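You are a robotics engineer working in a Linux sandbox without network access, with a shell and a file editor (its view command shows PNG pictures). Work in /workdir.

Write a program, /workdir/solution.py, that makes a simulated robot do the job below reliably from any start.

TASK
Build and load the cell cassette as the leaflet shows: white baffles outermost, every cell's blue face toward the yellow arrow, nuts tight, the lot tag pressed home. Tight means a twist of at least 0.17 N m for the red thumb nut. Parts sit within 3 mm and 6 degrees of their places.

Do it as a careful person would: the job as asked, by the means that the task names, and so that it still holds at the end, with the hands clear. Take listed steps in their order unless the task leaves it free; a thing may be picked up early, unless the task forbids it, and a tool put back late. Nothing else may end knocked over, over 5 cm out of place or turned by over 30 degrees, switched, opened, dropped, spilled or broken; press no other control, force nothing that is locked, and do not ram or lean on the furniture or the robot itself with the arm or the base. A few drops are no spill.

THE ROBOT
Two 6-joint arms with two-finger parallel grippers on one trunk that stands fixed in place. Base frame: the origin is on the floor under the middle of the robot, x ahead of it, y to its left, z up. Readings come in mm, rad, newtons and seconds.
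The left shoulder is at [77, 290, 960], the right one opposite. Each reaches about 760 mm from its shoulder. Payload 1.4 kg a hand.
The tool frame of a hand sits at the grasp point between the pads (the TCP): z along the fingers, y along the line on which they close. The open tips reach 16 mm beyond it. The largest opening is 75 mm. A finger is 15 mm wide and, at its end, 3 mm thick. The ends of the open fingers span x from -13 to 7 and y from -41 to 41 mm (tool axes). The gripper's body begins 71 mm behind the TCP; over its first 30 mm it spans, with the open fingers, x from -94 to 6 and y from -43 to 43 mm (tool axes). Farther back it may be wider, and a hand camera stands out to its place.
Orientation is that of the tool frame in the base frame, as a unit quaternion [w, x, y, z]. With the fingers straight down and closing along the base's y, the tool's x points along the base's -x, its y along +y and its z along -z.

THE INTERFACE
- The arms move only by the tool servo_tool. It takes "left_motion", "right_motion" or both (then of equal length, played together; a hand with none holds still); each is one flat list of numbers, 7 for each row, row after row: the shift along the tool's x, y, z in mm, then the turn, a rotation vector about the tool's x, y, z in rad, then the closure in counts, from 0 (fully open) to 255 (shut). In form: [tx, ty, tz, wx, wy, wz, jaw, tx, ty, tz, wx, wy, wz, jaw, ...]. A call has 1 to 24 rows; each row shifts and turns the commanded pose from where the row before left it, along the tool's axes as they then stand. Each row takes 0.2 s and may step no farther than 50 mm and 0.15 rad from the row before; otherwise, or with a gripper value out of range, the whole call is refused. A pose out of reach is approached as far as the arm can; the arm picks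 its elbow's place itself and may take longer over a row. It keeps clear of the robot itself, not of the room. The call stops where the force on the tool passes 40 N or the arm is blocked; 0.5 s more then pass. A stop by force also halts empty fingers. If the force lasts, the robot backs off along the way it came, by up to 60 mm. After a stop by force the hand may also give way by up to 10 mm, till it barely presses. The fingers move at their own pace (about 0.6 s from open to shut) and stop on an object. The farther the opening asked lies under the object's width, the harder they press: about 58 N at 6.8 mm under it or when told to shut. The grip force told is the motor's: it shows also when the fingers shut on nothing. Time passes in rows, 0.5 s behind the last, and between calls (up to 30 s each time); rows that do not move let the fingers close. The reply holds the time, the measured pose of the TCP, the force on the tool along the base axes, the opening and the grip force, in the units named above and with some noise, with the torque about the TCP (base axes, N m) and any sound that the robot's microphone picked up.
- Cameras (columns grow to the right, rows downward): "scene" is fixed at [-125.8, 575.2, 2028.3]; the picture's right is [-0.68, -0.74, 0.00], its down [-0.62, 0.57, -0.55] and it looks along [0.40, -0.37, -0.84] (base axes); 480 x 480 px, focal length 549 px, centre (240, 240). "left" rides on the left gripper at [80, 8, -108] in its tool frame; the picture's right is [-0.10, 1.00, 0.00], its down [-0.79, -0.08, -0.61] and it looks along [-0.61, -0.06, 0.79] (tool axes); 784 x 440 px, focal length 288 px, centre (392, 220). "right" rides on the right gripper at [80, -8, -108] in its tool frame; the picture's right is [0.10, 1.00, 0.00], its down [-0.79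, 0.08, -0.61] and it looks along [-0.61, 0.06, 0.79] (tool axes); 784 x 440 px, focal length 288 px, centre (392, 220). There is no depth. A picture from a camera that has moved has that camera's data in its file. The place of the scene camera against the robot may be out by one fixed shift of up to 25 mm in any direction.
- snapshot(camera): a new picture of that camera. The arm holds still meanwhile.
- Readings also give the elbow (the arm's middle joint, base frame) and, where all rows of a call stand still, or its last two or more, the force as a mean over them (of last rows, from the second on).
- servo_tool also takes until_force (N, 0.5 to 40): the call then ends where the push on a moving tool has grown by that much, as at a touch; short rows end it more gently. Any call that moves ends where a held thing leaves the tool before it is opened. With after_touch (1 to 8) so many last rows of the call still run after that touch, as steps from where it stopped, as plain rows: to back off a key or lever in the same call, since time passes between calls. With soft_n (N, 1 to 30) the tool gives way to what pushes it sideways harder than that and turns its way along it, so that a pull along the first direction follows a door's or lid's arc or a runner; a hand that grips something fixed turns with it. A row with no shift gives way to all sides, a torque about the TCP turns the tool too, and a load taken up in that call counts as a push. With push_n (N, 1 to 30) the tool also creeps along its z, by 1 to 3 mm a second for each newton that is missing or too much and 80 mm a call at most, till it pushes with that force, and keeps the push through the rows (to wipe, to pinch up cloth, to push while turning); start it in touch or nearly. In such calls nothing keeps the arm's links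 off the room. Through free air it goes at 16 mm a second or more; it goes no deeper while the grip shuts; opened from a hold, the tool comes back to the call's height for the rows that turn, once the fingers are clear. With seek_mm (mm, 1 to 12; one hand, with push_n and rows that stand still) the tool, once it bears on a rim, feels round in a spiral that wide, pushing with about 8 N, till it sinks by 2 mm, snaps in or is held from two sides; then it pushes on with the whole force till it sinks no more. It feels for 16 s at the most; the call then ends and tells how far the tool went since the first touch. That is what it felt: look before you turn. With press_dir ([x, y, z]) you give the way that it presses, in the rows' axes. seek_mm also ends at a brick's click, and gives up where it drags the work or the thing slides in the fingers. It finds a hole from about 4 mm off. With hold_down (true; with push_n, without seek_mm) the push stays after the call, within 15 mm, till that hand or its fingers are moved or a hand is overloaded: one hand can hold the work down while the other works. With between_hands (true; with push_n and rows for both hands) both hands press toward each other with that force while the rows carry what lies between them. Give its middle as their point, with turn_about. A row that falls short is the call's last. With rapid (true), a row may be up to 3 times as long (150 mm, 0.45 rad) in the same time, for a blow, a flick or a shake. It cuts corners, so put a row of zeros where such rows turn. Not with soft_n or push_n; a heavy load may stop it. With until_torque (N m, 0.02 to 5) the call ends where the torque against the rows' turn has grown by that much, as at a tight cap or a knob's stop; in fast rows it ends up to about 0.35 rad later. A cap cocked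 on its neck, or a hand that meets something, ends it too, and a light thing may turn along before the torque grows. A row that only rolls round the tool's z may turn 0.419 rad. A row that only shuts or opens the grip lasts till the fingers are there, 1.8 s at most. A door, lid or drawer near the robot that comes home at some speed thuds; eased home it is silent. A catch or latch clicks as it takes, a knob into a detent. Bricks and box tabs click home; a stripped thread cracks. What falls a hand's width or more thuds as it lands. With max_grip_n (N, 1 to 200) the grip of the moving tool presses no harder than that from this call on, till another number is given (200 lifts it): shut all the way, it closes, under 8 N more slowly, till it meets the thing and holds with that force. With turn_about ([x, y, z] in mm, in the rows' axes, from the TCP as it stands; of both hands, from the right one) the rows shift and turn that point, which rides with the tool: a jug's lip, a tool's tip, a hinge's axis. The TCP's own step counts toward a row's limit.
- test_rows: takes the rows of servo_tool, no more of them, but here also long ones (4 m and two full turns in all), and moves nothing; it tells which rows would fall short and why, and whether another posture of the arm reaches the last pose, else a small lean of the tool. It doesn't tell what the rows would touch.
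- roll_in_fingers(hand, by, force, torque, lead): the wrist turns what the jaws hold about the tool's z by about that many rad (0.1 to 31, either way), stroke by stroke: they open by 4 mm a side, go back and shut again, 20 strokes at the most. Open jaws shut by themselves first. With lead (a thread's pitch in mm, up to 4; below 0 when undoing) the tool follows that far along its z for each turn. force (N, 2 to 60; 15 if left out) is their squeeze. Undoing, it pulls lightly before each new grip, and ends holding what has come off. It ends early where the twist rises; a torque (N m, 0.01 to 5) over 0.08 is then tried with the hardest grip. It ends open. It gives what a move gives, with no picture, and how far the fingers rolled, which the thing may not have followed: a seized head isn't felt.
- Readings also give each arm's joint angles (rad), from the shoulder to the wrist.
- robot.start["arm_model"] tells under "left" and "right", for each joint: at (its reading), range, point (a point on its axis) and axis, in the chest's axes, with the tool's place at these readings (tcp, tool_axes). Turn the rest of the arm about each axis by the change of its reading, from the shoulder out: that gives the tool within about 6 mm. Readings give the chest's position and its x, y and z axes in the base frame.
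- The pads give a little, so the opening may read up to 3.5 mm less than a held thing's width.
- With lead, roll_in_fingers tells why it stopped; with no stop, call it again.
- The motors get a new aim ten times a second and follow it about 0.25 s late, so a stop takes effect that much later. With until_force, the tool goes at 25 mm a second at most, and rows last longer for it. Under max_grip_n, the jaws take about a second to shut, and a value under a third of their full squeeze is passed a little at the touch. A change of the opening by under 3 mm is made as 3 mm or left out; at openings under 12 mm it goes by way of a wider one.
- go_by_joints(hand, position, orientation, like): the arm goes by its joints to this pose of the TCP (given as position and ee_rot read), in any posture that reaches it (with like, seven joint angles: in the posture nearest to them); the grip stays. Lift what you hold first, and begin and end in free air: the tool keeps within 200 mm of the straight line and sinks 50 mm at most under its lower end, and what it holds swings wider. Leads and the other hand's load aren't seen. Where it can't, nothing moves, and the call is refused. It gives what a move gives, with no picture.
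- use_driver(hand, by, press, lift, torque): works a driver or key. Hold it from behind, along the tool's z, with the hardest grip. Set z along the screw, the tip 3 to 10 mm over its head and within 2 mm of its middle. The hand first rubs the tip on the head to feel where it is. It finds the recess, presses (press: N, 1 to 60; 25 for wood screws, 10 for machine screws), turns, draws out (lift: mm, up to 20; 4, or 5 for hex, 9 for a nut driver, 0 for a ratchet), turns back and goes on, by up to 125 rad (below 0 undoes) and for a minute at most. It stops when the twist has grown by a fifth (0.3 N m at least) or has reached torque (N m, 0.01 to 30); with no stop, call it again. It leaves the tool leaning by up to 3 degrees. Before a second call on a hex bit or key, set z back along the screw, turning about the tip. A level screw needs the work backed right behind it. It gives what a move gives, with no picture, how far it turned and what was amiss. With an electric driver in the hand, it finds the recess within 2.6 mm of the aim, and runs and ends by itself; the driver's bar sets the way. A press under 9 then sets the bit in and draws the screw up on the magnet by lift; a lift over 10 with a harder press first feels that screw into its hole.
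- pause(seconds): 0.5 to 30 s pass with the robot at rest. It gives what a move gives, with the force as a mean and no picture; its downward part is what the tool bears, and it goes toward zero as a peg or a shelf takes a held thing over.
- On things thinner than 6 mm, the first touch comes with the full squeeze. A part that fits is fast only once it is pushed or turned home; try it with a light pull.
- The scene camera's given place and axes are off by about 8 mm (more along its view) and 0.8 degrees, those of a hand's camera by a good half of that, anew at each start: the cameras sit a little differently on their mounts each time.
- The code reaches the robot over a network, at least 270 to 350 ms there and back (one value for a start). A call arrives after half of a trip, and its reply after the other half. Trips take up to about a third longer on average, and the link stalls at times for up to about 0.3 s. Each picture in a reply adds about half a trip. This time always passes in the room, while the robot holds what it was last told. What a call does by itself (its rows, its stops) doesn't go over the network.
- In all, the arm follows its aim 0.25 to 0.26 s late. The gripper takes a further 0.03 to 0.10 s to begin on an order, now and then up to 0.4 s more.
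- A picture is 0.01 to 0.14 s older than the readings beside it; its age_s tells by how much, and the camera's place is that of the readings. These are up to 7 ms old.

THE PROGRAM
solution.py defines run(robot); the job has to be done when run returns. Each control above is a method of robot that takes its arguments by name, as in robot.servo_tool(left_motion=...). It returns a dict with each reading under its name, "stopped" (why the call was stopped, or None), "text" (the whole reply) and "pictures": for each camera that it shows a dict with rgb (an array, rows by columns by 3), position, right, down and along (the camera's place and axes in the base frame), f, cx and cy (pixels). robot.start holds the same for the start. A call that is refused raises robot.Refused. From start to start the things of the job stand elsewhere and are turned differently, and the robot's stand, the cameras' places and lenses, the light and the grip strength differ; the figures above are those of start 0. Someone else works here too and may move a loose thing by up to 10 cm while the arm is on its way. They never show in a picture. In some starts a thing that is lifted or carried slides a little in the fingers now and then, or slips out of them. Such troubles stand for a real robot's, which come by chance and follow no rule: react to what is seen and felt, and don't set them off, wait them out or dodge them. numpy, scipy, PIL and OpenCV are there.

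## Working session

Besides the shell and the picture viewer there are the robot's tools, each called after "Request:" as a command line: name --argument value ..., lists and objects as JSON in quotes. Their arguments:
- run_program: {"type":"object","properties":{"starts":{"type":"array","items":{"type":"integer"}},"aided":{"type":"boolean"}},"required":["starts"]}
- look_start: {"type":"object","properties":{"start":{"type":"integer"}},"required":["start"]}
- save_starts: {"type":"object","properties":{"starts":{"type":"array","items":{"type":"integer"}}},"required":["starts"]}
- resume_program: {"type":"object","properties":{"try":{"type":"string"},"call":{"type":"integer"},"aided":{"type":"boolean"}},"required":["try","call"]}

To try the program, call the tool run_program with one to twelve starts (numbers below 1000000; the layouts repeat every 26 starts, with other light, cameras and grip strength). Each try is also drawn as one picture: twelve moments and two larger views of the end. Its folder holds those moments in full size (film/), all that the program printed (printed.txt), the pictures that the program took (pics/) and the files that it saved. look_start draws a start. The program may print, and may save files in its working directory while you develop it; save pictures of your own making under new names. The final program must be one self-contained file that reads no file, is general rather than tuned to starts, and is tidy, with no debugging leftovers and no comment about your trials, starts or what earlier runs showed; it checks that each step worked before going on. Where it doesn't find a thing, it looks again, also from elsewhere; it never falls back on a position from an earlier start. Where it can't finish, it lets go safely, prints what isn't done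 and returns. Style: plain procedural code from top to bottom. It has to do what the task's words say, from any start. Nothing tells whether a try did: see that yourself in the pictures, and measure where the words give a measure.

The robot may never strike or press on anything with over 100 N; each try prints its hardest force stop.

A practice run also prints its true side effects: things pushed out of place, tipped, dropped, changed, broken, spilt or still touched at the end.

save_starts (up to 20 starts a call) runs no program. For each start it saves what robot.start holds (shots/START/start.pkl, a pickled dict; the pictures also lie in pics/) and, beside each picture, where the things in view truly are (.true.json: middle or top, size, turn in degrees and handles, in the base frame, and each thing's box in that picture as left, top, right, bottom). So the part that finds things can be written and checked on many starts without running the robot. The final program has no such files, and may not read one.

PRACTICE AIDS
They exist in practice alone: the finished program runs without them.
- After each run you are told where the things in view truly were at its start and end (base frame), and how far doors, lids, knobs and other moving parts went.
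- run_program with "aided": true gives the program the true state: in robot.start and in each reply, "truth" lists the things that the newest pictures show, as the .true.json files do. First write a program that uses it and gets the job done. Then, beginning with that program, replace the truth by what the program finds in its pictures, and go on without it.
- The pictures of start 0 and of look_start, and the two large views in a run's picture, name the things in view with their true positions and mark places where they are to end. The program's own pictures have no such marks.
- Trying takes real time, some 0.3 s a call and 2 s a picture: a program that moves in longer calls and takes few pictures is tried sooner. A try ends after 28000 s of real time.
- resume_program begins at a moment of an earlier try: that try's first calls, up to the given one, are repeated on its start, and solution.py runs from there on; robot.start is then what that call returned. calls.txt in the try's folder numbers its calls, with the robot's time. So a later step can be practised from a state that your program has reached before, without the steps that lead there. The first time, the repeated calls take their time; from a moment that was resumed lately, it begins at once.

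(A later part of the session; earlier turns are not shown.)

```bash
cd /workdir && cat src/75_arrange.py; cat src/30_belief.py | sed -n 1,203p
```

```text
# ---------------------------------------------------------------- making room and bringing things into reach

HANDLES = {
    "base": handling(10, 22, grasps(itertools.product((-77, -33, -11, 11, 33, 77), (-40, 40)), 12, (0, 180))),
    "rack": handling(10, 22, grasps(itertools.product((-77, -33, 33, 77), (-45.5, 45.5)), 13, (0, 180))
                     + grasps(itertools.product((-103, -101.5), (-45.5, 45.5)), 11, (0,), (45, 48, 51))
                     + grasps(itertools.product((103, 101.5), (-45.5, 45.5)), 11, (180,), (45, 48, 51))),
    "end plate": handling(12, 22, grasps(ALONG_PLATE, 50, (90, -90))),
}
UNDERSIDE = np.array([(95, 0, -110, 1), (-94, 0, -49, 1), (-94, 0, -240, 1)]).T


def stop_over(robot, name, avoid=(), onward=True, side=0):
    """Moves a small part to a better spot on the table, if there is a way. Returns whether there was."""
    for how in ways_to_take(name):
        way = plan_stopover(name, how, avoid, onward, side)
        if way:
            note("STOPOVER", name, way[0], way[2][:2, 3], side)
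            pick(robot, way[0], name, way[1], how)
            set_down(robot, way[0], way[2])
            return True
    return False


def turn_over(robot, name):
    """Begins to turn a part that lies the wrong way, if there is a way. Returns whether there was.

    A round part is put down on a better side. A long one is picked up, to be passed to the other hand.
    """
    if kind(name) in ROUND:
        now, upside_down = side_of(name), world(name)[2, 2] < -0.9
        for side in range(now - 1 if upside_down else 0, now + (now > 0)):
            for _ in range(12 if upside_down else 1):
                if stop_over(robot, name, (), False, side):
                    return True
                relabel(name, turn(Z, math.pi / 6 * upside_down))
        return False
    for how in ways_to_take(name) * (name in fallen):
        way = plan_handover(name, how, False)
        if way:
            pick(robot, way[0], name, way[1], how)
            return True
    return False


def nearness(name, poses):
    """For many poses of a part: the joints' leeway at its handiest grasp, below zero beyond reach."""
    return np.max([ease(hand, poses[:, None] @ HANDLING[kind(name)]["grasps"]).max(1) for hand in HANDS], 0)


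def random_pull(name, hand):
    """A pull at a part, roughly toward the shoulder: frames behind it at both ends that point backward, and its way."""
    lying, sides = level(name, world(name)), norm(np.diff(footprint(name, world(name))[:3], axis=0))
    half = max(0, sides[0] / 2 - 24)
    lever = lying[:2, 0] * rng.uniform(-half, half)
    course = math.atan2(*((60, 300 * SIDE[hand]) - lying[:2, 3] - lever)[::-1]) + rng.uniform(-1.1, 1.1)
    if half:
        course = heading(lying) + math.copysign(rng.uniform(1.1, 2.0), math.sin(course - heading(lying)))
    along, length = np.array([math.cos(course), math.sin(course)]), rng.uniform(30, 120)
    start = shift(*lying[:2, 3] + lever - (sides[1] / 2 + 13) * along, TABLE + 2.5) @ turn(Z, course + math.pi)
    square = np.array([-lever[1], lever[0]])
    spin = square @ along / (lever @ lever + half ** 2 / 3 + 20)
    moves = np.outer(np.linspace(0, length, 6), np.r_[along - spin * square, spin]) + (*lying[:2, 3], heading(lying))
    return start, shift(*along * (length + 11)) @ start, level_poses(*moves.T) @ inverse(lying) @ world(name)


def rakes(hand, name):
    """What a hand can pull a part with: a stick or, as None, its fingers; the grasp; the tool's pose in the pull's frame.

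    Both stand steeply behind the part. The last item is the extra cost.
    """
    sticks = list(held.values()) or [other for other in ("bar", "comb 1", "comb 2")
                                     if other in lying_about(name) and graspable(other)][:1]
    for yaw, slant in itertools.product((0, -0.4, 0.4, -0.8, 0.8)[:1 if kind(name) in ROUND else 5], (0.76, 0.9, 1.05, 1.25)):
        tip = turn(Z, yaw) @ shift(12 / math.tan(slant)) @ turn(Y, slant)
        if not held:
            yield None, None, tip @ turn(Y, math.pi / 2) @ shift(-7.3, 0, -14.6), 0
        for stick in sticks * (OTHER[hand] not in held):
            hold = inverse(local[stick]) if held else LIKE_A_PEN[0]
            yield stick, hold, tip @ shift(-shape[stick]["high"][0]) @ turn(Z, math.pi * (hold[0, 3] > 0)) @ hold, 1


def plan_rake(name):
    """The pull that brings a part best into reach, or None.

    Returns the stick, the hand, the grasp, the tool's poses at both ends of the pull and the part's new pose.
    """
    options, found = [], []
    for hand in HANDS:
        starts, ends, ways = map(np.array, zip(*(random_pull(name, hand) for _ in range(500))))
        gain = nearness(name, np.r_[world(name)[None], ways[:, -1]]).clip(None, 0.4)
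        for stick, hold, tool, extra in rakes(hand, name):
            spare = np.minimum(ease(hand, starts @ tool, 25), ease(hand, ends @ tool, 25))
            cost = strain(spare) / 12 + gain[0] - gain[1:] + extra
            options += [(cost[k], stick, hand, hold, starts[k] @ tool, ends[k] @ tool, ways[k])
                        for k in np.flatnonzero((spare > 0.02) & (gain[1:] > min(gain[0] + 0.03, 0.39)))]
    for _, stick, hand, hold, start, end, way in sorted(options, key=lambda option: option[0])[:4000]:
        gaps = apart(footprint(name, way)[:, None],
                     np.array([footprint(other, world(other)) for other in lying_about(name) if other != stick]))
        room, points = room_for(hand, name, stick), carry(inverse(hold), shape[stick]["skin"]) if stick else TIP
        if (gaps >= np.minimum(gaps[0], 14)).all() and all(
                gap(carry(shift(z=4) @ pose, points), room) > 6 and has_room(hand, pose, 25 if stick else 12, room)
                for pose in [start] + between(start, end, 4)):
            found.append((stick, hand, hold, start, end, way[-1]))
            with supposing(name, way[-1], [stick] * bool(stick)):
                if graspable(name):
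                    return found[-1]
            if len(found) > 20:
                break
    return found[0] if found else None


def fetch_stick(robot, hand, stick):
    """Has the other hand put a stick into this one like a pen. If need be, this one picks it up first."""
    how = HANDLING[kind(stick)]
    way = plan_handover(stick, how, True, hand) or plan_handover(stick, how, False)
    if way:
        pick(robot, way[0], stick, way[1], how)
    if hand in held:
        pass_on(robot, hand)
    if not (OTHER[hand] in held and pass_on(robot, OTHER[hand], True, hand)):
        raise LookupError("no way to fetch " + stick)


def rake(robot, name):
    """Pulls a part that lies beyond all grasps nearer with the fingers, the bar or a comb. Returns whether there was a way."""
    inspect(robot, name)
    for pulls in range(7):
        way = None if name in astray or graspable(name) else plan_rake(name)
        if way is None:
            break
        stick, hand, hold, *tools, goal = way
        note("RAKE", name, stick, hand, tools[0][:3, 3], tools[0][:3, 2], tools[1][:2, 3], goal[:2, 3])
        if not stick:
            set_jaws(robot, hand, 12)
        elif hand not in held:
            fetch_stick(robot, hand, stick)
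            continue
        travel(robot, hand, ABOVE @ tools[0])
        if stick:
            check_hold(robot, hand)
        else:
            expect(name, world(name), look(robot, hand, name))
        start, end = tools @ (inverse(local[stick] @ hold) if stick else shift(2, 0, 2))
        arrive(robot, hand, shift(z=14) @ start, 1.5, 2)
        put(name, None, goal)
        astray.add(name)
        for pose in (start, end, ABOVE @ end):
            slide(robot, hand, pose, 6)
        inspect(robot, name, 110)
        note("RAKED", name, name in astray, world(name)[:2, 3])
    empty_hands(robot)
    return pulls > 0


def prospect(name, poses):
    """For many poses of the base or the rack: how scarce the grasps would be for all the work that is left."""
    def placed(part):
        return (poses @ inverse(world(name)) if root(part) == name else np.eye(4)[None]) @ world(part)

    total = np.zeros(len(poses))
    for step in STEPS:
        parts = [part for part in step if part not in done]
        if parts:
            how, places = HANDLING[kind(parts[0])], seats(parts[0])
            places = places[:, :1] if kind(parts[0]) == "nut" else places
            goals = placed("base")[:, None, None, None] @ places[:, :, None] @ how["grasps"]
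            weights, share = np.exp(-how["costs"] / 2) / np.exp(-how["costs"] / 2).sum(), 0.002
            for hand in HANDS:
                ends = ((ease(hand, goals, how["entry"] + 6) > 0.05) & ((goals[..., 2, :] @ UNDERSIDE).min(-1) > TABLE + 4)).any(2)
                starts = [ease(hand, placed(part)[:, None] @ how["grasps"], how["lift"]) > 0.05 for part in parts]
                starts = np.stack(np.broadcast_arrays(*starts), 1) | (parts[0] in SMALL)
                share = share + (starts * weights) @ np.swapaxes(ends, 1, 2)
            total = total - np.log(share).mean((1, 2)) - np.log(share.max(2).min(1))
    return total


def courses(name, count, centre, scatter):
    """Random straight ways of a thing to places round the pose centre that only small parts obstruct.

    Returns the poses along each way and, for each small part, which ways it obstructs.
    """
    now = np.r_[world(name)[:2, 3], heading(world(name))]
    steps = np.r_[centre[:2, 3] - now[:2], wrap(heading(centre) - now[2])] \
        + rng.normal(size=(20 * count, 3)) * scatter * rng.uniform(0.2, 1, (20 * count, 1))
    ways = level_poses(*np.moveaxis(now + steps[:, None] * np.linspace(0, 1, 7)[:, None], -1, 0))
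    patches, blocked = footprint(name, ways), {}
    free = on_safe_table(patches[:, -1], 10)
    for other in lying_about(name):
        gaps = apart(patches, footprint(other, world(other)))
        hit = gaps.min(1) < min(12, gaps[0, 0] - 0.5)
        if other in SMALL:
            blocked[other] = hit | (gaps[:, -1] < min(26, gaps[0, 0] - 0.5))
        else:
            free &= ~hit
    keep = np.flatnonzero(free)[:count]
    return ways[keep], {other: hit[keep] for other, hit in blocked.items()}


def best_handle(name, way, starts):
    """By what, with which hand and with which grasp the base or the rack can be slid along a way, or None."""
    options = [(*found[:3], part) for part in starts for found in [plan(
        part, HANDLES[kind(part)], starts[part], way[-1:] @ inverse(world(name)) @ world(part), 22, name)] if found]
    if options:
        _, hand, hold, part = min(options, key=lambda option: option[0])
        return part, hand, hold
    return None


def best_course(name, ways, blocked, costs, limit, todo=()):
    """The cheapest way under a limit for which a hand has a handle; one that frees the parts todo is much cheaper.

    Returns the cost and, if there is one, the way with the parts to set aside, the handle, the hand and the grasp.
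    """
    handles = [name] + [part for part in mounted if kind(part) == "end plate" and name == "base"]
    starts = {part: open_grasps(part, HANDLES[kind(part)]) for part in handles}
    movable = {other: hit.any() and graspable(other) for other, hit in blocked.items()}
    costs, best = costs + sum(blocked.values()), (limit, None)
    for k in np.argsort(costs)[:120]:
        blockers = [other for other in blocked if blocked[other][k]]
        if costs[k] - 6 * bool(todo) < best[0] and all(movable[other] for other in blockers):
            with supposing(name, ways[k, -1], blockers):
                cost = costs[k] - 6 * (bool(todo) and workable(todo))
            handle = cost < best[0] and best_handle(name, ways[k], starts)
            if handle:
                note("course", name, costs[k], cost, ways[k, -1, :2, 3], heading(ways[k, -1]) / DEG, blockers, handle[:2])
                best = cost, (ways[k], blockers, *handle)
    return best


def workable(todo):
    """Whether one of these parts can be mounted or fastened as things stand, if need be by way of a stopover."""
    if todo[0] in mounted:
        return bool(plan_press() if todo[0] == "tag" else best_stroke(world(todo[0]))[0])
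    how, places = HANDLING[kind(todo[0])], seats(todo[0]).reshape(-1, 4, 4)
    for name in todo:
        start = {hand: np.maximum(ease(hand, world(name) @ how["grasps"], how["lift"]), name in SMALL) for hand in HANDS}
        if plan_mounting(name, start, places):
            if plan_mounting(name, open_grasps(name, how), places):
                return True
            if name in SMALL and any(plan_stopover(name, way) for way in ways_to_take(name)):
                return True
    return False


def plan_drag(todo):
    """The shift of the base or the rack that helps the work most, if possible one that frees these parts."""
    best = -0.3, None
    for name in ["base"] + ["rack"] * (parent[todo[0]] == "rack"):
        pose = world(name)
        ways, blocked = courses(name, 300, shift(-30) @ pose, (60, 70, 0.9 if name == "base" else 0.35))
        if len(ways):
            far = np.array([stride(pose, goal) for goal in ways[:, -1]])
            costs = prospect(name, ways[:, -1]) - prospect(name, pose[None]) + far / (150 if name == "base" else 40)
            found = best_course(name, ways, blocked, costs, best[0], todo)
            best = found if found[1] else best
    return best[1]


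def drag(robot, way, blockers, handle, hand, hold):
    """Slides the base or the rack along a way, leading the soft joints by the force and torque that it takes."""
    name, how = root(handle), HANDLES[kind(handle)]
    for other in blockers:
        if not stop_over(robot, other, list(footprint(name, way, 14)), False):
            raise LookupError("no place for " + other)
    park(robot, OTHER[hand])
    grip(robot, hand, handle, hold, how)
    rider, pull, limit = inverse(world(name)) @ world(hand), np.zeros(3), np.array([15, 15, 1200])
    steps = between(world(name), way[-1], int(stride(world(name), way[-1]) / 10) + 1)
    for k, pose in enumerate(steps + steps[-1:] * 5):
        tool = pose @ rider
        follow(robot, hand, [joints_for(hand, tool) + wind_up(hand, (*pull[:2], 0), (0, 0, pull[2]))], 12)
        miss = np.r_[(tool - world(hand))[:2, 3], heading(tool @ inverse(world(hand)))]
        note("drag", name, miss * (1, 1, 57), pull, offset(hand, tool)[2:5] * (1, 57, 57))
        if norm(miss[:2]) > 45 or (k >= len(steps) - 1 and norm(miss * (1, 1, 150)) < 4):
            break
        pull = (pull + miss * (0.18, 0.18, 4000)).clip(-limit, limit)
    bear(robot, hand)
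    pose = world(hand) @ inverse(rider)
    put(name, None, on_table(*pose[:2, 3], heading(pose)))
    loosen_on_table(name, 5, 3)
    set_jaws(robot, hand, how["jaws"])
    back_off(robot, hand)
    if not (look(robot, hand, name)[name] or inspect(robot, name)):
        astray.add(name)
    note("DRAGGED", name, offset(name, way[-1]) * (1, 1, 1, 57, 57, 57), offset(name, pose) * (1, 1, 1, 57, 57, 57))


def return_rack(robot):
    """Slides the rack back to where it stood, if it had to be moved far."""
    miss = offset("rack", state["rack"])
    if norm(miss[:2]) > 35 or abs(miss[5]) > 20 * DEG:
        ways, blocked = courses("rack", 200, state["rack"], (15, 15, 0.15))
        costs = np.array([stride(goal, state["rack"]) / 20 for goal in ways[:, -1]])
        course = best_course("rack", ways, blocked, costs, np.inf)[1]
        if course:
            drag(robot, *course)


def bring_into_reach(robot, name):
    """Rakes a part that no hand can grasp, or sets aside one that is in the way. Returns whether there was a way."""
    if graspable(name):
        return False
    others = [other for other in SMALL if parent[other] is None and other != name and graspable(other)]
    others.sort(key=lambda other: apart(*(footprint(n, world(n)) for n in (name, other))))
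    for test in (graspable, plan_rake):
        if test(name):
            return rake(robot, name)
        for other in others[:2]:
            with supposing(name, world(name), [other]):
                frees = test(name)
            if frees and stop_over(robot, other, [footprint(name, world(name), 90)], False):
                return True
    return False


def fetch_early(robot, name):
    """Moves a small part that the finished cassette would cut off to where it can be taken later."""
    for _ in range(5):
        if parent[name] is not None or name in astray or graspable(name, built=True):
            return
        if not (stop_over(robot, name, onward=False) or turn_over(robot, name) or bring_into_reach(robot, name)):
            return


def make_way(robot, todo):
    """Does one thing toward making one of these parts workable. Returns whether there was a way."""
    loose = [name for name in todo if parent[name] is None]
    if any(name in SMALL and stop_over(robot, name) or turn_over(robot, name) for name in loose):
        return True
    if any(bring_into_reach(robot, name) for name in loose):
        return True
    course = plan_drag(todo)
    if course:
        drag(robot, *course)
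    return bool(course)


# ---------------------------------------------------------------- what is known, and how well

parent, local, shape, place_in_state = {}, {}, {}, {}
arm_error = {hand: np.zeros(15) for hand in HANDS}
joints, seen_from, table_colour, listed_mount, listed_shift = {}, {}, {}, {}, {}
state = {"cov": np.zeros((0, 0)), "leaflet": [], "snapped": False}
ARM_SPREAD = np.r_[np.full(6, 3.5 * DEG), np.full(3, 2 * DEG), spread(40, 0.5)]
ARM_MISFIT = spread(1.0, 0.2)


def joint_error(q, e):
    """By how much the links stand off the joint readings q, through offsets and sag."""
    upper, fore = np.sin(q[..., 1:2]) - 0.5, np.sin(q[..., 1:2] + q[..., 2:3] - FOREARM_BEND) - 0.9
    return e[:6] + upper * (0, e[6], 0, 0, 0, 0) + fore * (0, e[7], e[8], 0, 0, 0)


def trunk_error(e):
    return shift(60, 0, 960) @ twist(e[9:]) @ shift(-60, 0, -960)


def true_tool(hand, q, error=None):
    """Where the TCP truly is at these joint readings."""
    e = arm_error[hand] if error is None else error
    return trunk_error(e) @ forward(hand, q + joint_error(q, e))


def joints_for(hand, tool):
    """The joint readings at which the TCP is truly at this pose, or at each of many."""
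    e = arm_error[hand]
    q = links = backward(hand, inverse(trunk_error(e)) @ tool @ inverse(local[hand]))
    for _ in range(3):
        q = links - joint_error(q, e)
    return q


def set_joints(hand, q):
    joints[hand] = q
    local[hand + " arm"] = true_tool(hand, q)


def world(name):
    return local[name] if parent[name] is None else world(parent[name]) @ local[name]


def middle(name):
    return carry(world(name), (shape[name]["low"] + shape[name]["high"]) / 2)


def lineage(name):
    return [] if name is None else [name] + lineage(parent[name])


def root(name):
    return lineage(name)[-1]


def family(name):
    """The things that are modelled and ride on this one, itself included."""
    return [n for n in shape if name in lineage(n)]


def put(name, holder, pose, sigma=0.0, about=None):
    """Sets a thing's pose in its holder's frame and forgets what was known of it."""
    if name not in place_in_state:
        size, n = (15 if name.endswith(" arm") else 6), len(state["cov"])
        place_in_state[name] = slice(n, n + size)
        state["cov"] = np.pad(state["cov"], (0, size))
    parent[name], local[name] = holder, pose
    state["cov"][place_in_state[name], :] = state["cov"][:, place_in_state[name]] = 0
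    loosen(name, sigma, about)


def loosen(name, sigma, about=None):
    """Adds uncertainty to a thing, along its own axes or those of a frame given in the world."""
    part = place_in_state[name]
    added = np.eye(part.stop - part.start) * np.square(sigma)
    if about is not None:
        a = adjoint(inverse(world(name)) @ about)
        added = a @ added @ a.T
    state["cov"][part, part] += added


def loosen_on_table(name, mm, degrees):
    loosen(name, spread((mm, mm, 0.1), (0.03, 0.03, degrees)), shift(*world(name)[:3, 3]))


def remember():
    return dict(local), dict(arm_error), state["cov"].copy()


def restore(memory):
    local.update(memory[0])
    arm_error.update(memory[1])
    state["cov"] = memory[2].copy()


def nudge(step):
    for name, part in place_in_state.items():
        if name.endswith(" arm"):
            hand = name.split()[0]
            arm_error[hand] = arm_error[hand] + step[part]
            set_joints(hand, joints[hand])
        elif step[part].any():
            local[name] = local[name] @ twist(step[part])


def arm_jacobian(hand):
    back = inverse(local[hand + " arm"])
    columns = []
    for e in np.eye(15) * 1e-5:
        d = back @ true_tool(hand, joints[hand], arm_error[hand] + e)
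        columns.append(np.r_[d[:3, 3], d[2, 1], d[0, 2], d[1, 0]] / 1e-5)
    return np.array(columns).T


def arm_jacobians():
    return {hand + " arm": arm_jacobian(hand) for hand in HANDS}


def sensitivity(name, eye, arms):
    """How each number of the state moves a thing against a camera, as a twist in the thing's frame."""
    a, back = np.zeros((6, len(state["cov"]))), inverse(world(name))
    for sign, leaf in ((1, name), (-1, eye)):
        for node in lineage(leaf):
            block = sign * adjoint(back @ world(node))
            a[:, place_in_state[node]] += block @ arms[node] if node in arms else block
    return a


def tie(name, eye, arms):
    """Lets a thing's place on the table share the doubt about the camera that it was read from."""
    level, part = adjoint(inverse(world(name)) @ shift(*world(name)[:3, 3])), place_in_state[name]
    f = np.eye(len(state["cov"]))
    f[part] -= level @ np.diag([1, 1, 0, 0, 0, 1]) @ np.linalg.inv(level) @ sensitivity(name, eye, arms)
    state["cov"] = f @ state["cov"] @ f.T


def set_opening(hand, width):
    for k, name in ((1, " finger a"), (-1, " finger b")):
        local[hand + name] = shift(y=k * SIDE[hand] * width / 2)


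def kind(name):
    return name.rstrip(" 0123456789")


def add(name, holder, pose, sigma=0.0, body=None):
    shape[name] = body or MODELS[kind(name)]
    put(name, holder, pose, sigma)


def relabel(name, symmetry):
    """Gives a thing another pose in which it looks the same."""
    part, change = place_in_state[name], adjoint(inverse(symmetry))
    local[name] = local[name] @ symmetry
    state["cov"][part, :] = change @ state["cov"][part, :]
    state["cov"][:, part] = state["cov"][:, part] @ change.T


def usual_joints(hand):
    return backward(hand, tool_at(400, 220 * SIDE[hand], 860))


def doubt_arm(hand, share):
    """An arm's errors may turn the tool by degrees, but they shift the TCP only a little."""
    put(hand + " arm", None, np.eye(4), share * ARM_SPREAD)
    set_joints(hand, usual_joints(hand))
    part = place_in_state[hand + " arm"]
    cov, slope = state["cov"][part, part], arm_jacobian(hand)[:3]
    cov -= cov @ slope.T @ np.linalg.solve(slope @ cov @ slope.T + (7 * share) ** 2 * np.eye(3), slope @ cov)


def recentre():
    """Shifts and turns all that is known so that both TCPs are about where the robot reads them."""
    believed = np.array([true_tool(hand, usual_joints(hand))[:3, 3] for hand in HANDS])
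    dx, dy, _ = believed[0] - believed[1]
    move = shift(400) @ turn(Z, math.atan2(dx, dy)) @ shift(*-believed.mean(0)[:2])
    for hand in HANDS:
        e = arm_error[hand]
        arm_error[hand] = np.r_[e[:9], untwist(shift(-60, 0, -960) @ move @ trunk_error(e) @ shift(60, 0, 960))]
        doubt_arm(hand, 0.4)
    for name in shape:
        if parent[name] is None:
            put(name, None, move @ local[name])
            loosen_on_table(name, 8, 2)


def add_hand(hand):
    s = SIDE[hand]
    doubt_arm(hand, 1.0)
    put(hand, hand + " arm", np.eye(4))
    put(hand + " eye", hand, listed_mount[hand], spread((5, 5, 7), 0.6))
    add(hand + " finger a", hand, np.eye(4), body=finger_model(s))
    add(hand + " finger b", hand, np.eye(4), body=finger_model(-s))
    for finger, k in ((" a", s), (" b", -s)):
        heel = [(x, y * k, z) for x, z, thick in ((-44, -27, 12), (-94, -52, 22), (-94, -66, 22), (-50, -66, 22)) for y in (0, thick)]
        add(hand + " heel" + finger, hand + " finger" + finger, np.eye(4), body=model([(heel, None)], step=2))
    add(hand + " carriage", hand + " finger a", np.eye(4), body=model([(box(-50, 10, -37 * s, 23 * s, -77, -66), None)]))
    add(hand + " body", hand, np.eye(4), body=model([(box(-94, 9, -43, 43, -240, -73), None),
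                                                     (box(9, 62, 2 * s, 14 * s, -132, -120), None)], step=5))
    add(hand + " camera", hand + " eye", np.eye(4), body=model([(slab(14, 14, -26, -2), None)]))
```

```bash
cd /workdir && sed -n 60,139p src/20_shapes.py; cat src/55_survey.py
```

```text
    """
    hulls = [ConvexHull(np.array(points, float)) for points, _ in solids]
    planes = [np.unique(hull.equations.round(7), axis=0) for hull in hulls]
    lines = []
    for hull, (_, colour) in zip(hulls, solids):
        for i, j in np.ndindex(hull.neighbors.shape):
            other = hull.neighbors[i, j]
            normals = hull.equations[[i, other], :3]
            if other > i and normals[0] @ normals[1] < 0.99999:
                a, b = hull.points[np.delete(hull.simplices[i], j)]
                inward = np.cross(normals, b - a) / norm(b - a)
                inward *= -np.sign((inward * normals[::-1]).sum(1))[:, None]
                paint = [colour.get(tuple(n.round().astype(int))) if isinstance(colour, dict) else colour
                         for n in normals]
                inward *= np.minimum(((hull.points - a) @ inward.T).max(0) / 2, 7)[:, None]
                lines.append((a, b, normals, inward, paint, False))
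    for points, colour in marks:
        points = np.array(points, float)
        for a, b in zip(points, np.roll(points, -1, 0)):
            inward = 2 * np.cross((0, 0, 1), b - a) / norm(b - a)
            lines.append((a, b, np.eye(3)[[2, 2]], np.array([inward, inward]), [colour, None], True))
    rows = []
    for a, b, normals, inward, paint, drawn in lines:
        n = max(1, round(norm(b - a) / step))
        paint = [COLOURS.index(c) if c else -1 for c in paint]
        rows += [(a + (b - a) * (k + 0.5) / n, (b - a) / n, normals, inward, paint, drawn) for k in range(n)]
    at, along, normals, inward, paint, drawn = (np.array(column) for column in zip(*rows))
    ring = [at + 0.2 * (math.cos(a) * normals[:, 0] + math.sin(a) * inward[:, 0] / norm(inward[:, :1]))
            for a in np.arange(24) * math.pi / 12 + 0.01]
    buried = sum(np.any([inside(p, r) for p in planes], 0).astype(int) for r in ring)
    smooth = ~drawn & ((normals[:, 0] * normals[:, 1]).sum(1) > sharp)
    keep = drawn | (buried < 12) | (~smooth & (buried > 12) & (buried < 23))
    probes = at[:, None] + inward
    covered = np.any([inside(p, (probes + 0.2 * normals).reshape(-1, 3)) for p in planes], 0)
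    paint[covered.reshape(-1, 2)] = -1
    boxes = np.array([(hull.min_bound, hull.max_bound) for hull in hulls])
    return {"at": at[keep], "along": along[keep], "normals": normals[keep], "probes": probes[keep],
            "paint": paint[keep], "smooth": smooth[keep], "planes": planes, "boxes": boxes,
            "low": boxes.min((0, 1)), "high": boxes.max((0, 1)), "solids": [hull.points for hull in hulls],
            "skin": np.concatenate([skin(hull.points, 2.5 * step) for hull in hulls])}


def base_model():
    solids = [(box(-156, 130, -84, 84, 0, 10), "dark"), (box(-156, -126, -84, 84, 10, 16), "dark")]
    for k in (-1, 1):
        solids += [(t, None) for t in teeth(35 * k, 45 * k, 10, 20)]
        solids.append((rod(STUD * k, 3, 10, STUD_TOP - 0.9, 16), None))
        for x in (-STUD, STUD):
            solids.append((tooth(x + 6.5, x + 11.5, 48 * k, 72 * k, 10, 16, 2.5, 0, 3), None))
            solids.append((tooth(x - 11.5, x - 6.5, 48 * k, 72 * k, 10, 16, 0, 2.5, 3), None))
    label = [(-154, -5, 16.1), (-128, -5, 16.1), (-128, 45.4, 16.1), (-154, 45.4, 16.1)]
    return model(solids, [(label, "yellow"), (circle(*TAG_HOLE, 16.1, 4.4, 12), None)])


def finger_model(k):
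    """A finger whose pad lies in the plane y = 0 and whose back is on the side k."""
    tip = [(7.3, 3, 14.5), (7.3, 0, 14.8), (-3.9, 3, 14.7), (-3.9, 0, 15), (-16.7, 0, 0.3), (-16.7, 3, 0.3)]
    knuckle = [(7.4, 7.7, -12.6), (7.4, 0, -12.6), (-28.4, 0.8, -12.6)]
    root = [(7.6, 25.2, -54.9), (7.3, 25.4, -65.9), (7.3, 0, -65.9), (-57, 25.2, -66.6), (-67, 3.3, -55), (-67, 3.3, -66)]
    return model([(np.array(solid) * (1, k, 1), "dark") for solid in (tip + knuckle, knuckle + root)], step=2, sharp=-2)


STUD, STUD_TOP, PITCH, TAG_HOLE = 114.0, 101.0, 22.0, (-141.3, -55.3)
UP, FRONT, BACK = (0, 0, 1), (-1, 0, 0), (1, 0, 0)
MODELS = {
    "base": base_model(),
    "rack": model([(slab(104, 70, 0, 8), "dark")] + [(t, None) for k in (-1, 1) for t in teeth(40 * k, 50 * k, 8, 30, bevel=0)]),
    "stand": model([(slab(45, 60, 0, 8), "dark")] + [(box(x + 6.5 * i, x + 12.5 * i, 28 * k, 52 * k, 8, 23.5), "dark")
                                                     for x, i, k in itertools.product((-27, 27), (-1, 1), (-1, 1))]),
    "block": model([(slab(18, 18, 0, 16), "dark")], [(circle(0, 0, 16.1, 4.9, 12), None)], step=3),
    "end plate": model([(solid, {UP: "white", FRONT: "grey", BACK: "grey"}) for solid in (
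        slab(6, 84, 0, 44), across(tooth(-65, 65, -6, 6, 44, 66, 2, 2, 3)), across(tooth(76, 84, -6, 6, 44, 66, 2, 0, 3)),
        across(tooth(-84, -76, -6, 6, 44, 66, 0, 2, 3)))], [(circle(0, 0, 66.1, 3.8, 12), None)], step=3),
    "comb": model([(solid, "teal") for solid in [box(-124, 124, -8.9, 0.6, 0, 14)] + teeth(0.6, 9, 0, 14, 101.5)], step=3),
    "cell": model([(slab(1.5, 64, 0, 64), {UP: "white", FRONT: "blue", BACK: "grey"})], step=3),
    "baffle": model([(slab(1.5, 64, 0, 64), {UP: "white", FRONT: "grey", BACK: "grey"})], step=3),
    "bar": model([(slab(128, 11, 0, 10), "dark")], [(circle(k * STUD, 0, 10.1, 3.8, 12), None) for k in (-1, 1)]),
    "nut": model([(rod(0, 12.5, 5, 14), "red"), (rod(0, 6.5, 0, 5, 16), None)], [(circle(0, 0, 14.1, 3.7, 12), None)], step=3),
    "tag": model([(rod(0, 8.4, 0.3, 13.7), "yellow"), (rod(0, 3.8, -9, 0.3, 16) + circle(0, 0, -10, 3, 16), "yellow")], step=2),
}


# ---------------------------------------------------------------- looking round

LOOKOUTS = [(270, 90, 980, -10, 5), (450, 180, 980, -5, 25), (300, 340, 990, 0, 5), (400, 480, 980, -10, 20)]


def picture(robot, hand):
    """A picture of a hand's camera, taken again if the arm was still moving, with the hand and its opening."""
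    for _ in range(3):
        shot = robot.snapshot(camera=hand)["pictures"][hand]
        if stride(camera_pose(hand, shot) @ inverse(listed_mount[hand]), forward(hand, joints[hand])) < 3:
            break
        note("RETAKE", stride(camera_pose(hand, shot) @ inverse(listed_mount[hand]), forward(hand, joints[hand])))
        rest(robot, hand)
    return hand, shot, opening[hand]


def near_lookout(hand, lookout, scatter):
    poses = [mirrored(hand, *lookout + d * scatter) for d in rng.uniform(-1, 1, (20, 5)) * (30, 70, 15, 25, 8)]
    return next((pose for pose in poses if leeway(joints_for(hand, pose)) > 0), mirrored(hand, *lookout))


def fit_fingers(view):
    """Finds a camera's mount from the open fingers in its picture: the best of several fits."""
    start, results = remember(), []
    for _ in range(4):
        restore(start)
        results.append((rating(fit(view, [view["hand"] + " finger a", view["hand"] + " finger b"]))[0], remember()))
    restore(max(results, key=lambda result: result[0])[1])
    note("fingers", view["hand"], [round(float(r[0]), 2) for r in results])


def wake(robot):
    """Sets up both arms and their cameras."""
    for hand in HANDS:
        tool, first = read_pose(robot.start, hand), robot.start["pictures"][hand]
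        listed_shift[hand] = first["position"] - carry(tool, (80, 8 * SIDE[hand], -108))
        listed_mount[hand] = inverse(tool) @ camera_pose(hand, first)
        add_hand(hand)
    read(robot.start)
    for hand in HANDS:
        lose_aim(hand)
        closure[hand] = 0.0
        fit_fingers(make_view(hand, robot.start["pictures"][hand], opening[hand]))


def find_missing(view):
    take_in(view)
    for name in THINGS:
        if name not in shape and (name == "base" or "base" in shape):
            find(view, name)


def place_leaflet(feet):
    """The leaflet as obstacles: it leans back from the longest straight row of its feet."""
    strips = [feet[abs(feet[:, 1] - y) < 10] for y in range(-440, 441, 20)]
    row = np.array([np.median(strip, 0) @ (1, 1j) for strip in strips if len(strip) > 12])
    rows = [row[abs(((row - a) * abs(b - a) / (b - a)).imag) < 5] for a, b in itertools.combinations(row, 2)]
    if not rows:
        return []
    a, *_, b = max(rows, key=len)
    return [obstacle(on_table(a.real, a.imag, np.angle(b - a) - math.pi / 2) @ turn(Y, 0.2),
                     np.array([[(-3, -20, 0), (120, abs(b - a) + 20, 400)]]))]


def review(shots):
    """Fits the pictures once more, now that the errors of the arms are roughly known."""
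    recentre()
    feet, tally = [np.zeros((0, 2))], np.zeros((9, 2, 2))
    for shot in shots:
        view = make_view(*shot)
        if any(take_in(view).values()):
            feet.append(white_feet(view))
            tally += count_blue(view)
        trace(view, "review")
    read(state["reply"])
    state["leaflet"] = place_leaflet(np.concatenate(feet))
    return sort_plates(tally)


def level(name, pose):
    """The level frame on the table under a thing, whose x runs along its longest side."""
    sides = pose[:2, :3] * (shape[name]["high"] - shape[name]["low"])
    return on_table(*pose[:2, 3], math.atan2(*sides[::-1, norm(sides, 0).argmax()]))


def footprint(name, poses, margin=0.0):
    """The four corners of the patch of table that a thing covers, with all it holds, at one or many like poses."""
    first = poses.reshape(-1, 4, 4)[0]
    rest = inverse(level(name, first)) @ first
    points = np.concatenate([carry(rest @ inverse(world(name)) @ world(part), np.concatenate(shape[part]["solids"]))
                             for part in family(name)])
    (x0, y0, _), (x1, y1, _) = points.min(0) - margin, points.max(0) + margin
    corners = np.array([(x0, y0, 0, 1), (x1, y0, 0, 1), (x1, y1, 0, 1), (x0, y1, 0, 1)])
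    return np.swapaxes(poses @ inverse(rest) @ corners.T, -1, -2)[..., :2]


def survey(robot):
    """Looks over the table with both hands, and again from other places while something is missing.

    The patch that the things span, and a hand's width at its sides, is noted as safe table.
    """
    shots = []
    for attempt, hand in itertools.product(range(4), HANDS):
        park(robot, OTHER[hand])
        set_jaws(robot, hand, 0)
        for lookout in LOOKOUTS:
            travel(robot, hand, near_lookout(hand, lookout, attempt > 0))
            shots.append(picture(robot, hand))
            find_missing(make_view(*shots[-1]))
            if len(shots) >= 2 * len(LOOKOUTS) and all(name in shape for name in THINGS) and review(shots):
                corners = np.concatenate([footprint(name, world(name)) for name in THINGS])
                state["table"], state["rack"] = (corners.min(0) - (0, 80), corners.max(0) + (0, 80)), world("rack")
                return
    raise RuntimeError("not found: " + (", ".join(name for name in THINGS if name not in shape) or "seven blue faces"))
```

```bash
cd /workdir && ls runs | tail -13; grep -n -E "comb" runs/031_start38/log.txt | cut -c1-130 | sed -n 1,400p | awk -F: '$1>0' | grep -E "^\S+ *(19[0-9]|2[0-4][0-9]) |POOR|TRANSFER|tooth" | head -70
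```

```text
030_start8
031_start26
031_start28
031_start30
031_start32
031_start33
031_start35
031_start36
031_start38
031_start40
031_start41
031_start42
031_start47
84:6 22.1   tooth comb 1 [np.int64(0), np.int64(14), np.int64(13)]
112:8 29.4   tooth comb 1 [np.int64(0), np.int64(14), np.int64(15)]
114:8 29.4   tooth comb 2 [np.int64(0), np.int64(15), np.int64(14)]
143:10 35.5   tooth comb 1 [np.int64(0), np.int64(13), np.int64(18)]
145:10 35.5   tooth comb 2 [np.int64(0), np.int64(23), np.int64(20)]
152:14 45.9   tooth comb 2 [np.int64(0), np.int64(25), np.int64(24)]
154:14 45.9   tooth comb 1 [np.int64(0), np.int64(25), np.int64(19)]
168:16 51.0   tooth comb 2 [np.int64(0), np.int64(15), np.int64(14)]
170:16 51.0   tooth comb 1 [np.int64(0), np.int64(9), np.int64(15)]
181:18 55.5   tooth comb 2 [np.int64(0), np.int64(15), np.int64(12)]
183:18 55.5   tooth comb 1 [np.int64(0), np.int64(6), np.int64(15)]
195:20 60.3   tooth comb 2 [np.int64(2), np.int64(17), np.int64(13)]
199:20 60.3   tooth comb 1 [np.int64(1), np.int64(13), np.int64(16)]
207:20 60.3   tooth comb 2 [np.int64(1), np.int64(24), np.int64(23)]
209:20 60.3   tooth comb 1 [np.int64(0), np.int64(23), np.int64(23)]
225:20 60.3   tooth comb 2 [np.int64(1), np.int64(13), np.int64(14)]
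227:20 60.3   tooth comb 1 [np.int64(0), np.int64(14), np.int64(13)]
234:20 60.3   tooth comb 1 [np.int64(0), np.int64(14), np.int64(15)]
236:20 60.3   tooth comb 2 [np.int64(0), np.int64(15), np.int64(14)]
255:20 60.3   tooth comb 1 [np.int64(0), np.int64(13), np.int64(18)]
257:20 60.3   tooth comb 2 [np.int64(0), np.int64(23), np.int64(20)]
264:20 60.3   tooth comb 2 [np.int64(0), np.int64(25), np.int64(24)]
266:20 60.3   tooth comb 1 [np.int64(0), np.int64(25), np.int64(20)]
280:20 60.3   tooth comb 2 [np.int64(0), np.int64(15), np.int64(14)]
282:20 60.3   tooth comb 1 [np.int64(0), np.int64(9), np.int64(15)]
293:20 60.3   tooth comb 2 [np.int64(0), np.int64(15), np.int64(12)]
295:20 60.3   tooth comb 1 [np.int64(0), np.int64(6), np.int64(15)]
307:20 60.3   tooth comb 2 [np.int64(2), np.int64(17), np.int64(13)]
311:20 60.3   tooth comb 1 [np.int64(1), np.int64(13), np.int64(16)]
322:22 80.9   tooth comb 1 [np.int64(2), np.int64(11), np.int64(17)]
343:24 86.8   tooth comb 1 [np.int64(2), np.int64(11), np.int64(17)]
349:24 86.8   tooth comb 2 [np.int64(2), np.int64(17), np.int64(12)]
355:27 92.2   tooth comb 1 [np.int64(2), np.int64(10), np.int64(17)]
363:31 98.9   tooth comb 1 [np.int64(2), np.int64(10), np.int64(17)]
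377:33 104.4   tooth comb 1 [np.int64(0), np.int64(15), np.int64(15)]
380:33 104.4   tooth comb 2 [np.int64(0), np.int64(12), np.int64(14)]
391:42 119.8   tooth comb 1 [np.int64(0), np.int64(15), np.int64(15)]
403:44 124.2   tooth comb 1 [np.int64(0), np.int64(11), np.int64(4)]
406:44 124.2   tooth comb 2 [np.int64(0), np.int64(15), np.int64(14)]
460:57 171.8   tooth comb 1 [np.int64(0), np.int64(12), np.int64(6)]
463:57 171.8   tooth comb 2 [np.int64(0), np.int64(15), np.int64(14)]
493:59 178.8   tooth comb 1 [np.int64(0), np.int64(15), np.int64(7)]
540:69 203.5   tooth comb 2 [np.int64(1), np.int64(15), np.int64(8)]
544:69 203.5   tooth comb 1 [np.int64(1), np.int64(4), np.int64(15)]
563:71 211.2   tooth comb 2 [np.int64(1), np.int64(16), np.int64(11)]
567:71 211.2   tooth comb 1 [np.int64(1), np.int64(15), np.int64(16)]
591:75 221.8   tooth comb 2 [np.int64(1), np.int64(15), np.int64(7)]
593:75 221.8   tooth comb 1 [np.int64(0), np.int64(4), np.int64(11)]
615:79 232.3   tooth comb 2 [np.int64(1), np.int64(15), np.int64(7)]
619:79 232.3   tooth comb 1 [np.int64(0), np.int64(4), np.int64(4)]
641:83 242.5   tooth comb 2 [np.int64(1), np.int64(15), np.int64(10)]
645:83 242.5   tooth comb 1 [np.int64(0), np.int64(4), np.int64(14)]
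663:86 248.5   tooth comb 1 [np.int64(0), np.int64(4), np.int64(14)]
683:88 252.6   tooth comb 1 [np.int64(0), np.int64(4), np.int64(14)]
702:89 252.6   tooth comb 1 [np.int64(0), np.int64(4), np.int64(12)]
706:89 252.6   tooth comb 2 [np.int64(0), np.int64(15), np.int64(4)]
731:93 266.5   tooth comb 1 [np.int64(0), np.int64(4), np.int64(13)]
752:97 276.9   tooth comb 1 [np.int64(0), np.int64(4), np.int64(13)]
768:100 282.5   tooth comb 1 [np.int64(0), np.int64(4), np.int64(13)]
786:107 296.3   tooth comb 1 [np.int64(0), np.int64(4), np.int64(13)]
810:112 305.9   tooth comb 2 [np.int64(1), np.int64(15), np.int64(4)]
830:116 323.5   tooth comb 2 [np.int64(0), np.int64(15), np.int64(4)]
856:120 334.4   tooth comb 2 [np.int64(0), np.int64(15), np.int64(4)]
880:136 362.7   tooth comb 2 [np.int64(0), np.int64(15), np.int64(4)]
921:141 384.1   tooth comb 2 [np.int64(0), np.int64(12), np.int64(15)]
940:144 390.8   tooth comb 2 [np.int64(0), np.int64(12), np.int64(14)]
958:149 399.9   tooth comb 2 [np.int64(0), np.int64(11), np.int64(15)]
962:149 399.9   tooth comb 1 [np.int64(0), np.int64(6), np.int64(12)]
999:154 421.6   tooth comb 1 [np.int64(0), np.int64(15), np.int64(10)]
1004:154 421.6   tooth comb 2 [np.int64(0), np.int64(10), np.int64(13)]
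```

```bash
cd /workdir && awk '$1>=196 && $1<=262' runs/031_start38/log.txt | grep -E "comb|TRANSFER|in hand|POOR|shut" | sed 's/np.int64//g' | cut -c1-120 | head -90
```

```text
196 508.4   fit comb 1 0 0.64 78.84
196 508.4   fit comb 1 1 0.76 62.83
196 508.4   fit comb 1 4 0.77 60.61
196 508.4   tooth comb 1 [(0), (4), (13)]
196 508.4   fit comb 2 0 0.96 87.11
196 508.4   tooth comb 2 [(0), (13), (9)]
208 527.9   fit comb 1 0 0.42 206.36
208 527.9   fit comb 1 1 0.17 348.23
208 527.9   fit comb 1 4 0.44 358.95
208 527.9   fit comb 2 0 0.97 161.03
208 527.9   tooth comb 2 [(0), (11), (9)]
213 535.2   fit comb 1 0 0.59 166.23
213 535.2   fit comb 1 1 0.68 179.7
213 535.2   fit comb 1 4 0.84 172.12
213 535.2   tooth comb 1 [(0), (6), (11)]
213 535.2   fit comb 2 0 0.97 117.65
213 535.2   tooth comb 2 [(0), (12), (13)]
213 535.2 TRANSFER comb 1 left [ 0.  66.5 54. ] [ 0.  0. -1.]
215 542.1   fit comb 2 0 0.97 297.08
215 542.1   tooth comb 2 [(0), (11), (15)]
215 542.1   fit comb 1 0 0.9 140.43
215 542.1   tooth comb 1 [(0), (6), (11)]
219 549.7   fit comb 1 0 0.85 165.17
219 549.7   tooth comb 1 [(2), (8), (6)]
219 549.7   fit comb 2 0 1.0 146.26
219 549.7   tooth comb 2 [(0), (5), (5)]
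220 553.0 at grasp comb 1 [ 0.33  0.92  0.03 -0.11 -0.05  0.19] [0.4, 0.8, 0.6]
221 554.5 shut 17.1
223 556.6   fit comb 1 0 0.53 1403.15
223 556.6   fit comb 1 1 0.53 1405.5
223 556.6   fit comb 1 4 0.54 1463.05
223 556.6 POOR HOLD comb 1
223 556.6 in hand [-0.63  0.   -0.92  0.    0.05  0.  ]
228 573.2   fit comb 1 0 0.5 1370.99
228 573.2   fit comb 1 1 0.5 1375.82
228 573.2   fit comb 1 4 0.5 1414.38
228 573.2    TRUE comb 1 [-21.1  66.2  97. ] err [19.4 -0.3 -0.2] tilt 0
228 573.2 POOR HOLD comb 1
230 580.0   fit comb 2 0 0.07 105.9
230 580.0   fit comb 2 1 0.07 102.34
230 580.0   fit comb 2 4 0.68 62.93
230 580.0   fit comb 1 0 0.57 892.23
230 580.0   fit comb 1 1 0.57 891.14
230 580.0   fit comb 1 4 0.59 949.73
230 580.0    TRUE comb 1 [-21.1  66.2  97. ] err [19.2 -0.3 -0.7] tilt 0
230 580.0 side view comb 1 False 340.95
234 590.2   fit comb 1 0 0.51 1376.94
234 590.2   fit comb 1 1 0.5 1376.58
234 590.2   fit comb 1 4 0.51 1411.32
234 590.2    TRUE comb 1 [-20.2  66.6  85. ] err [19.5 -0.5  0.3] tilt 0
234 590.2 POOR HOLD comb 1
234 590.2 hover comb 1 [ 0.68  0.45 24.32  0.68  0.34 24.34]
237 594.8   fit comb 1 0 0.51 1386.24
237 594.8   fit comb 1 1 0.51 1384.03
237 594.8   fit comb 1 4 0.55 1670.09
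237 594.8    TRUE comb 1 [-22.7  64.6  82. ] err [19.7  0.2 -0.3] tilt 1
237 594.8 POOR HOLD comb 1
237 594.8 down comb 1 [ 3.06  1.82 19.36  3.04  1.7  22.01] [-0.5, 1.1, 4.2]
238 601.2 jiggled comb 1 [ 3.49 -0.79 19.17  3.47 -0.64 22.04]
241 603.9   fit comb 1 0 0.5 1374.77
241 603.9   fit comb 1 1 0.51 1392.68
241 603.9   fit comb 1 4 0.54 1404.05
241 603.9    TRUE comb 1 [-23.6  64.2  80. ] err [19.7  0.3 -0.7] tilt 2
241 603.9 POOR HOLD comb 1
241 603.9 down comb 1 [ 4.07  2.02 16.54  4.04  2.05 20.09] [0.9, 0.8, 4.2]
242 603.9   fit comb 2 0 0.06 98.82
242 603.9   fit comb 2 1 0.06 96.7
242 603.9   fit comb 2 4 0.49 39.96
242 603.9   fit comb 1 0 0.57 830.8
242 603.9   fit comb 1 1 0.54 837.94
242 603.9   fit comb 1 4 0.6 849.4
242 603.9    TRUE comb 1 [-23.6  64.2  80. ] err [19.8  0.3 -0.4] tilt 2
242 603.9 side view comb 1 False 339.55
244 615.0 jiggled comb 1 [ 3.23 -2.25 17.62  3.22 -2.15 20.47]
247 617.7   fit comb 1 0 0.52 1377.32
247 617.7   fit comb 1 1 0.51 1385.64
247 617.7   fit comb 1 4 0.52 1379.59
247 617.7    TRUE comb 1 [-23.   65.5  80. ] err [19.2 -0.2 -1. ] tilt 2
247 617.7 POOR HOLD comb 1
247 617.7 down comb 1 [ 3.98  1.12 16.13  3.95  1.36 19.84] [1.0, 0.7, 4.9]
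248 617.7   fit comb 2 0 0.07 99.02
248 617.7   fit comb 2 1 0.07 98.71
248 617.7   fit comb 2 4 0.12 80.69
248 617.7   fit comb 1 0 0.57 824.99
248 617.7   fit comb 1 1 0.58 824.21
248 617.7   fit comb 1 4 0.61 824.11
248 617.7    TRUE comb 1 [-24.   65.2  80. ] err [20.2  0.1 -0.8] tilt 2
248 617.7 side view comb 1 False 339.77
250 630.7 jiggled comb 1 [ 2.44 -0.1  17.53  2.42 -0.96 19.78]
253 633.4   fit comb 1 0 0.52 1381.55
```

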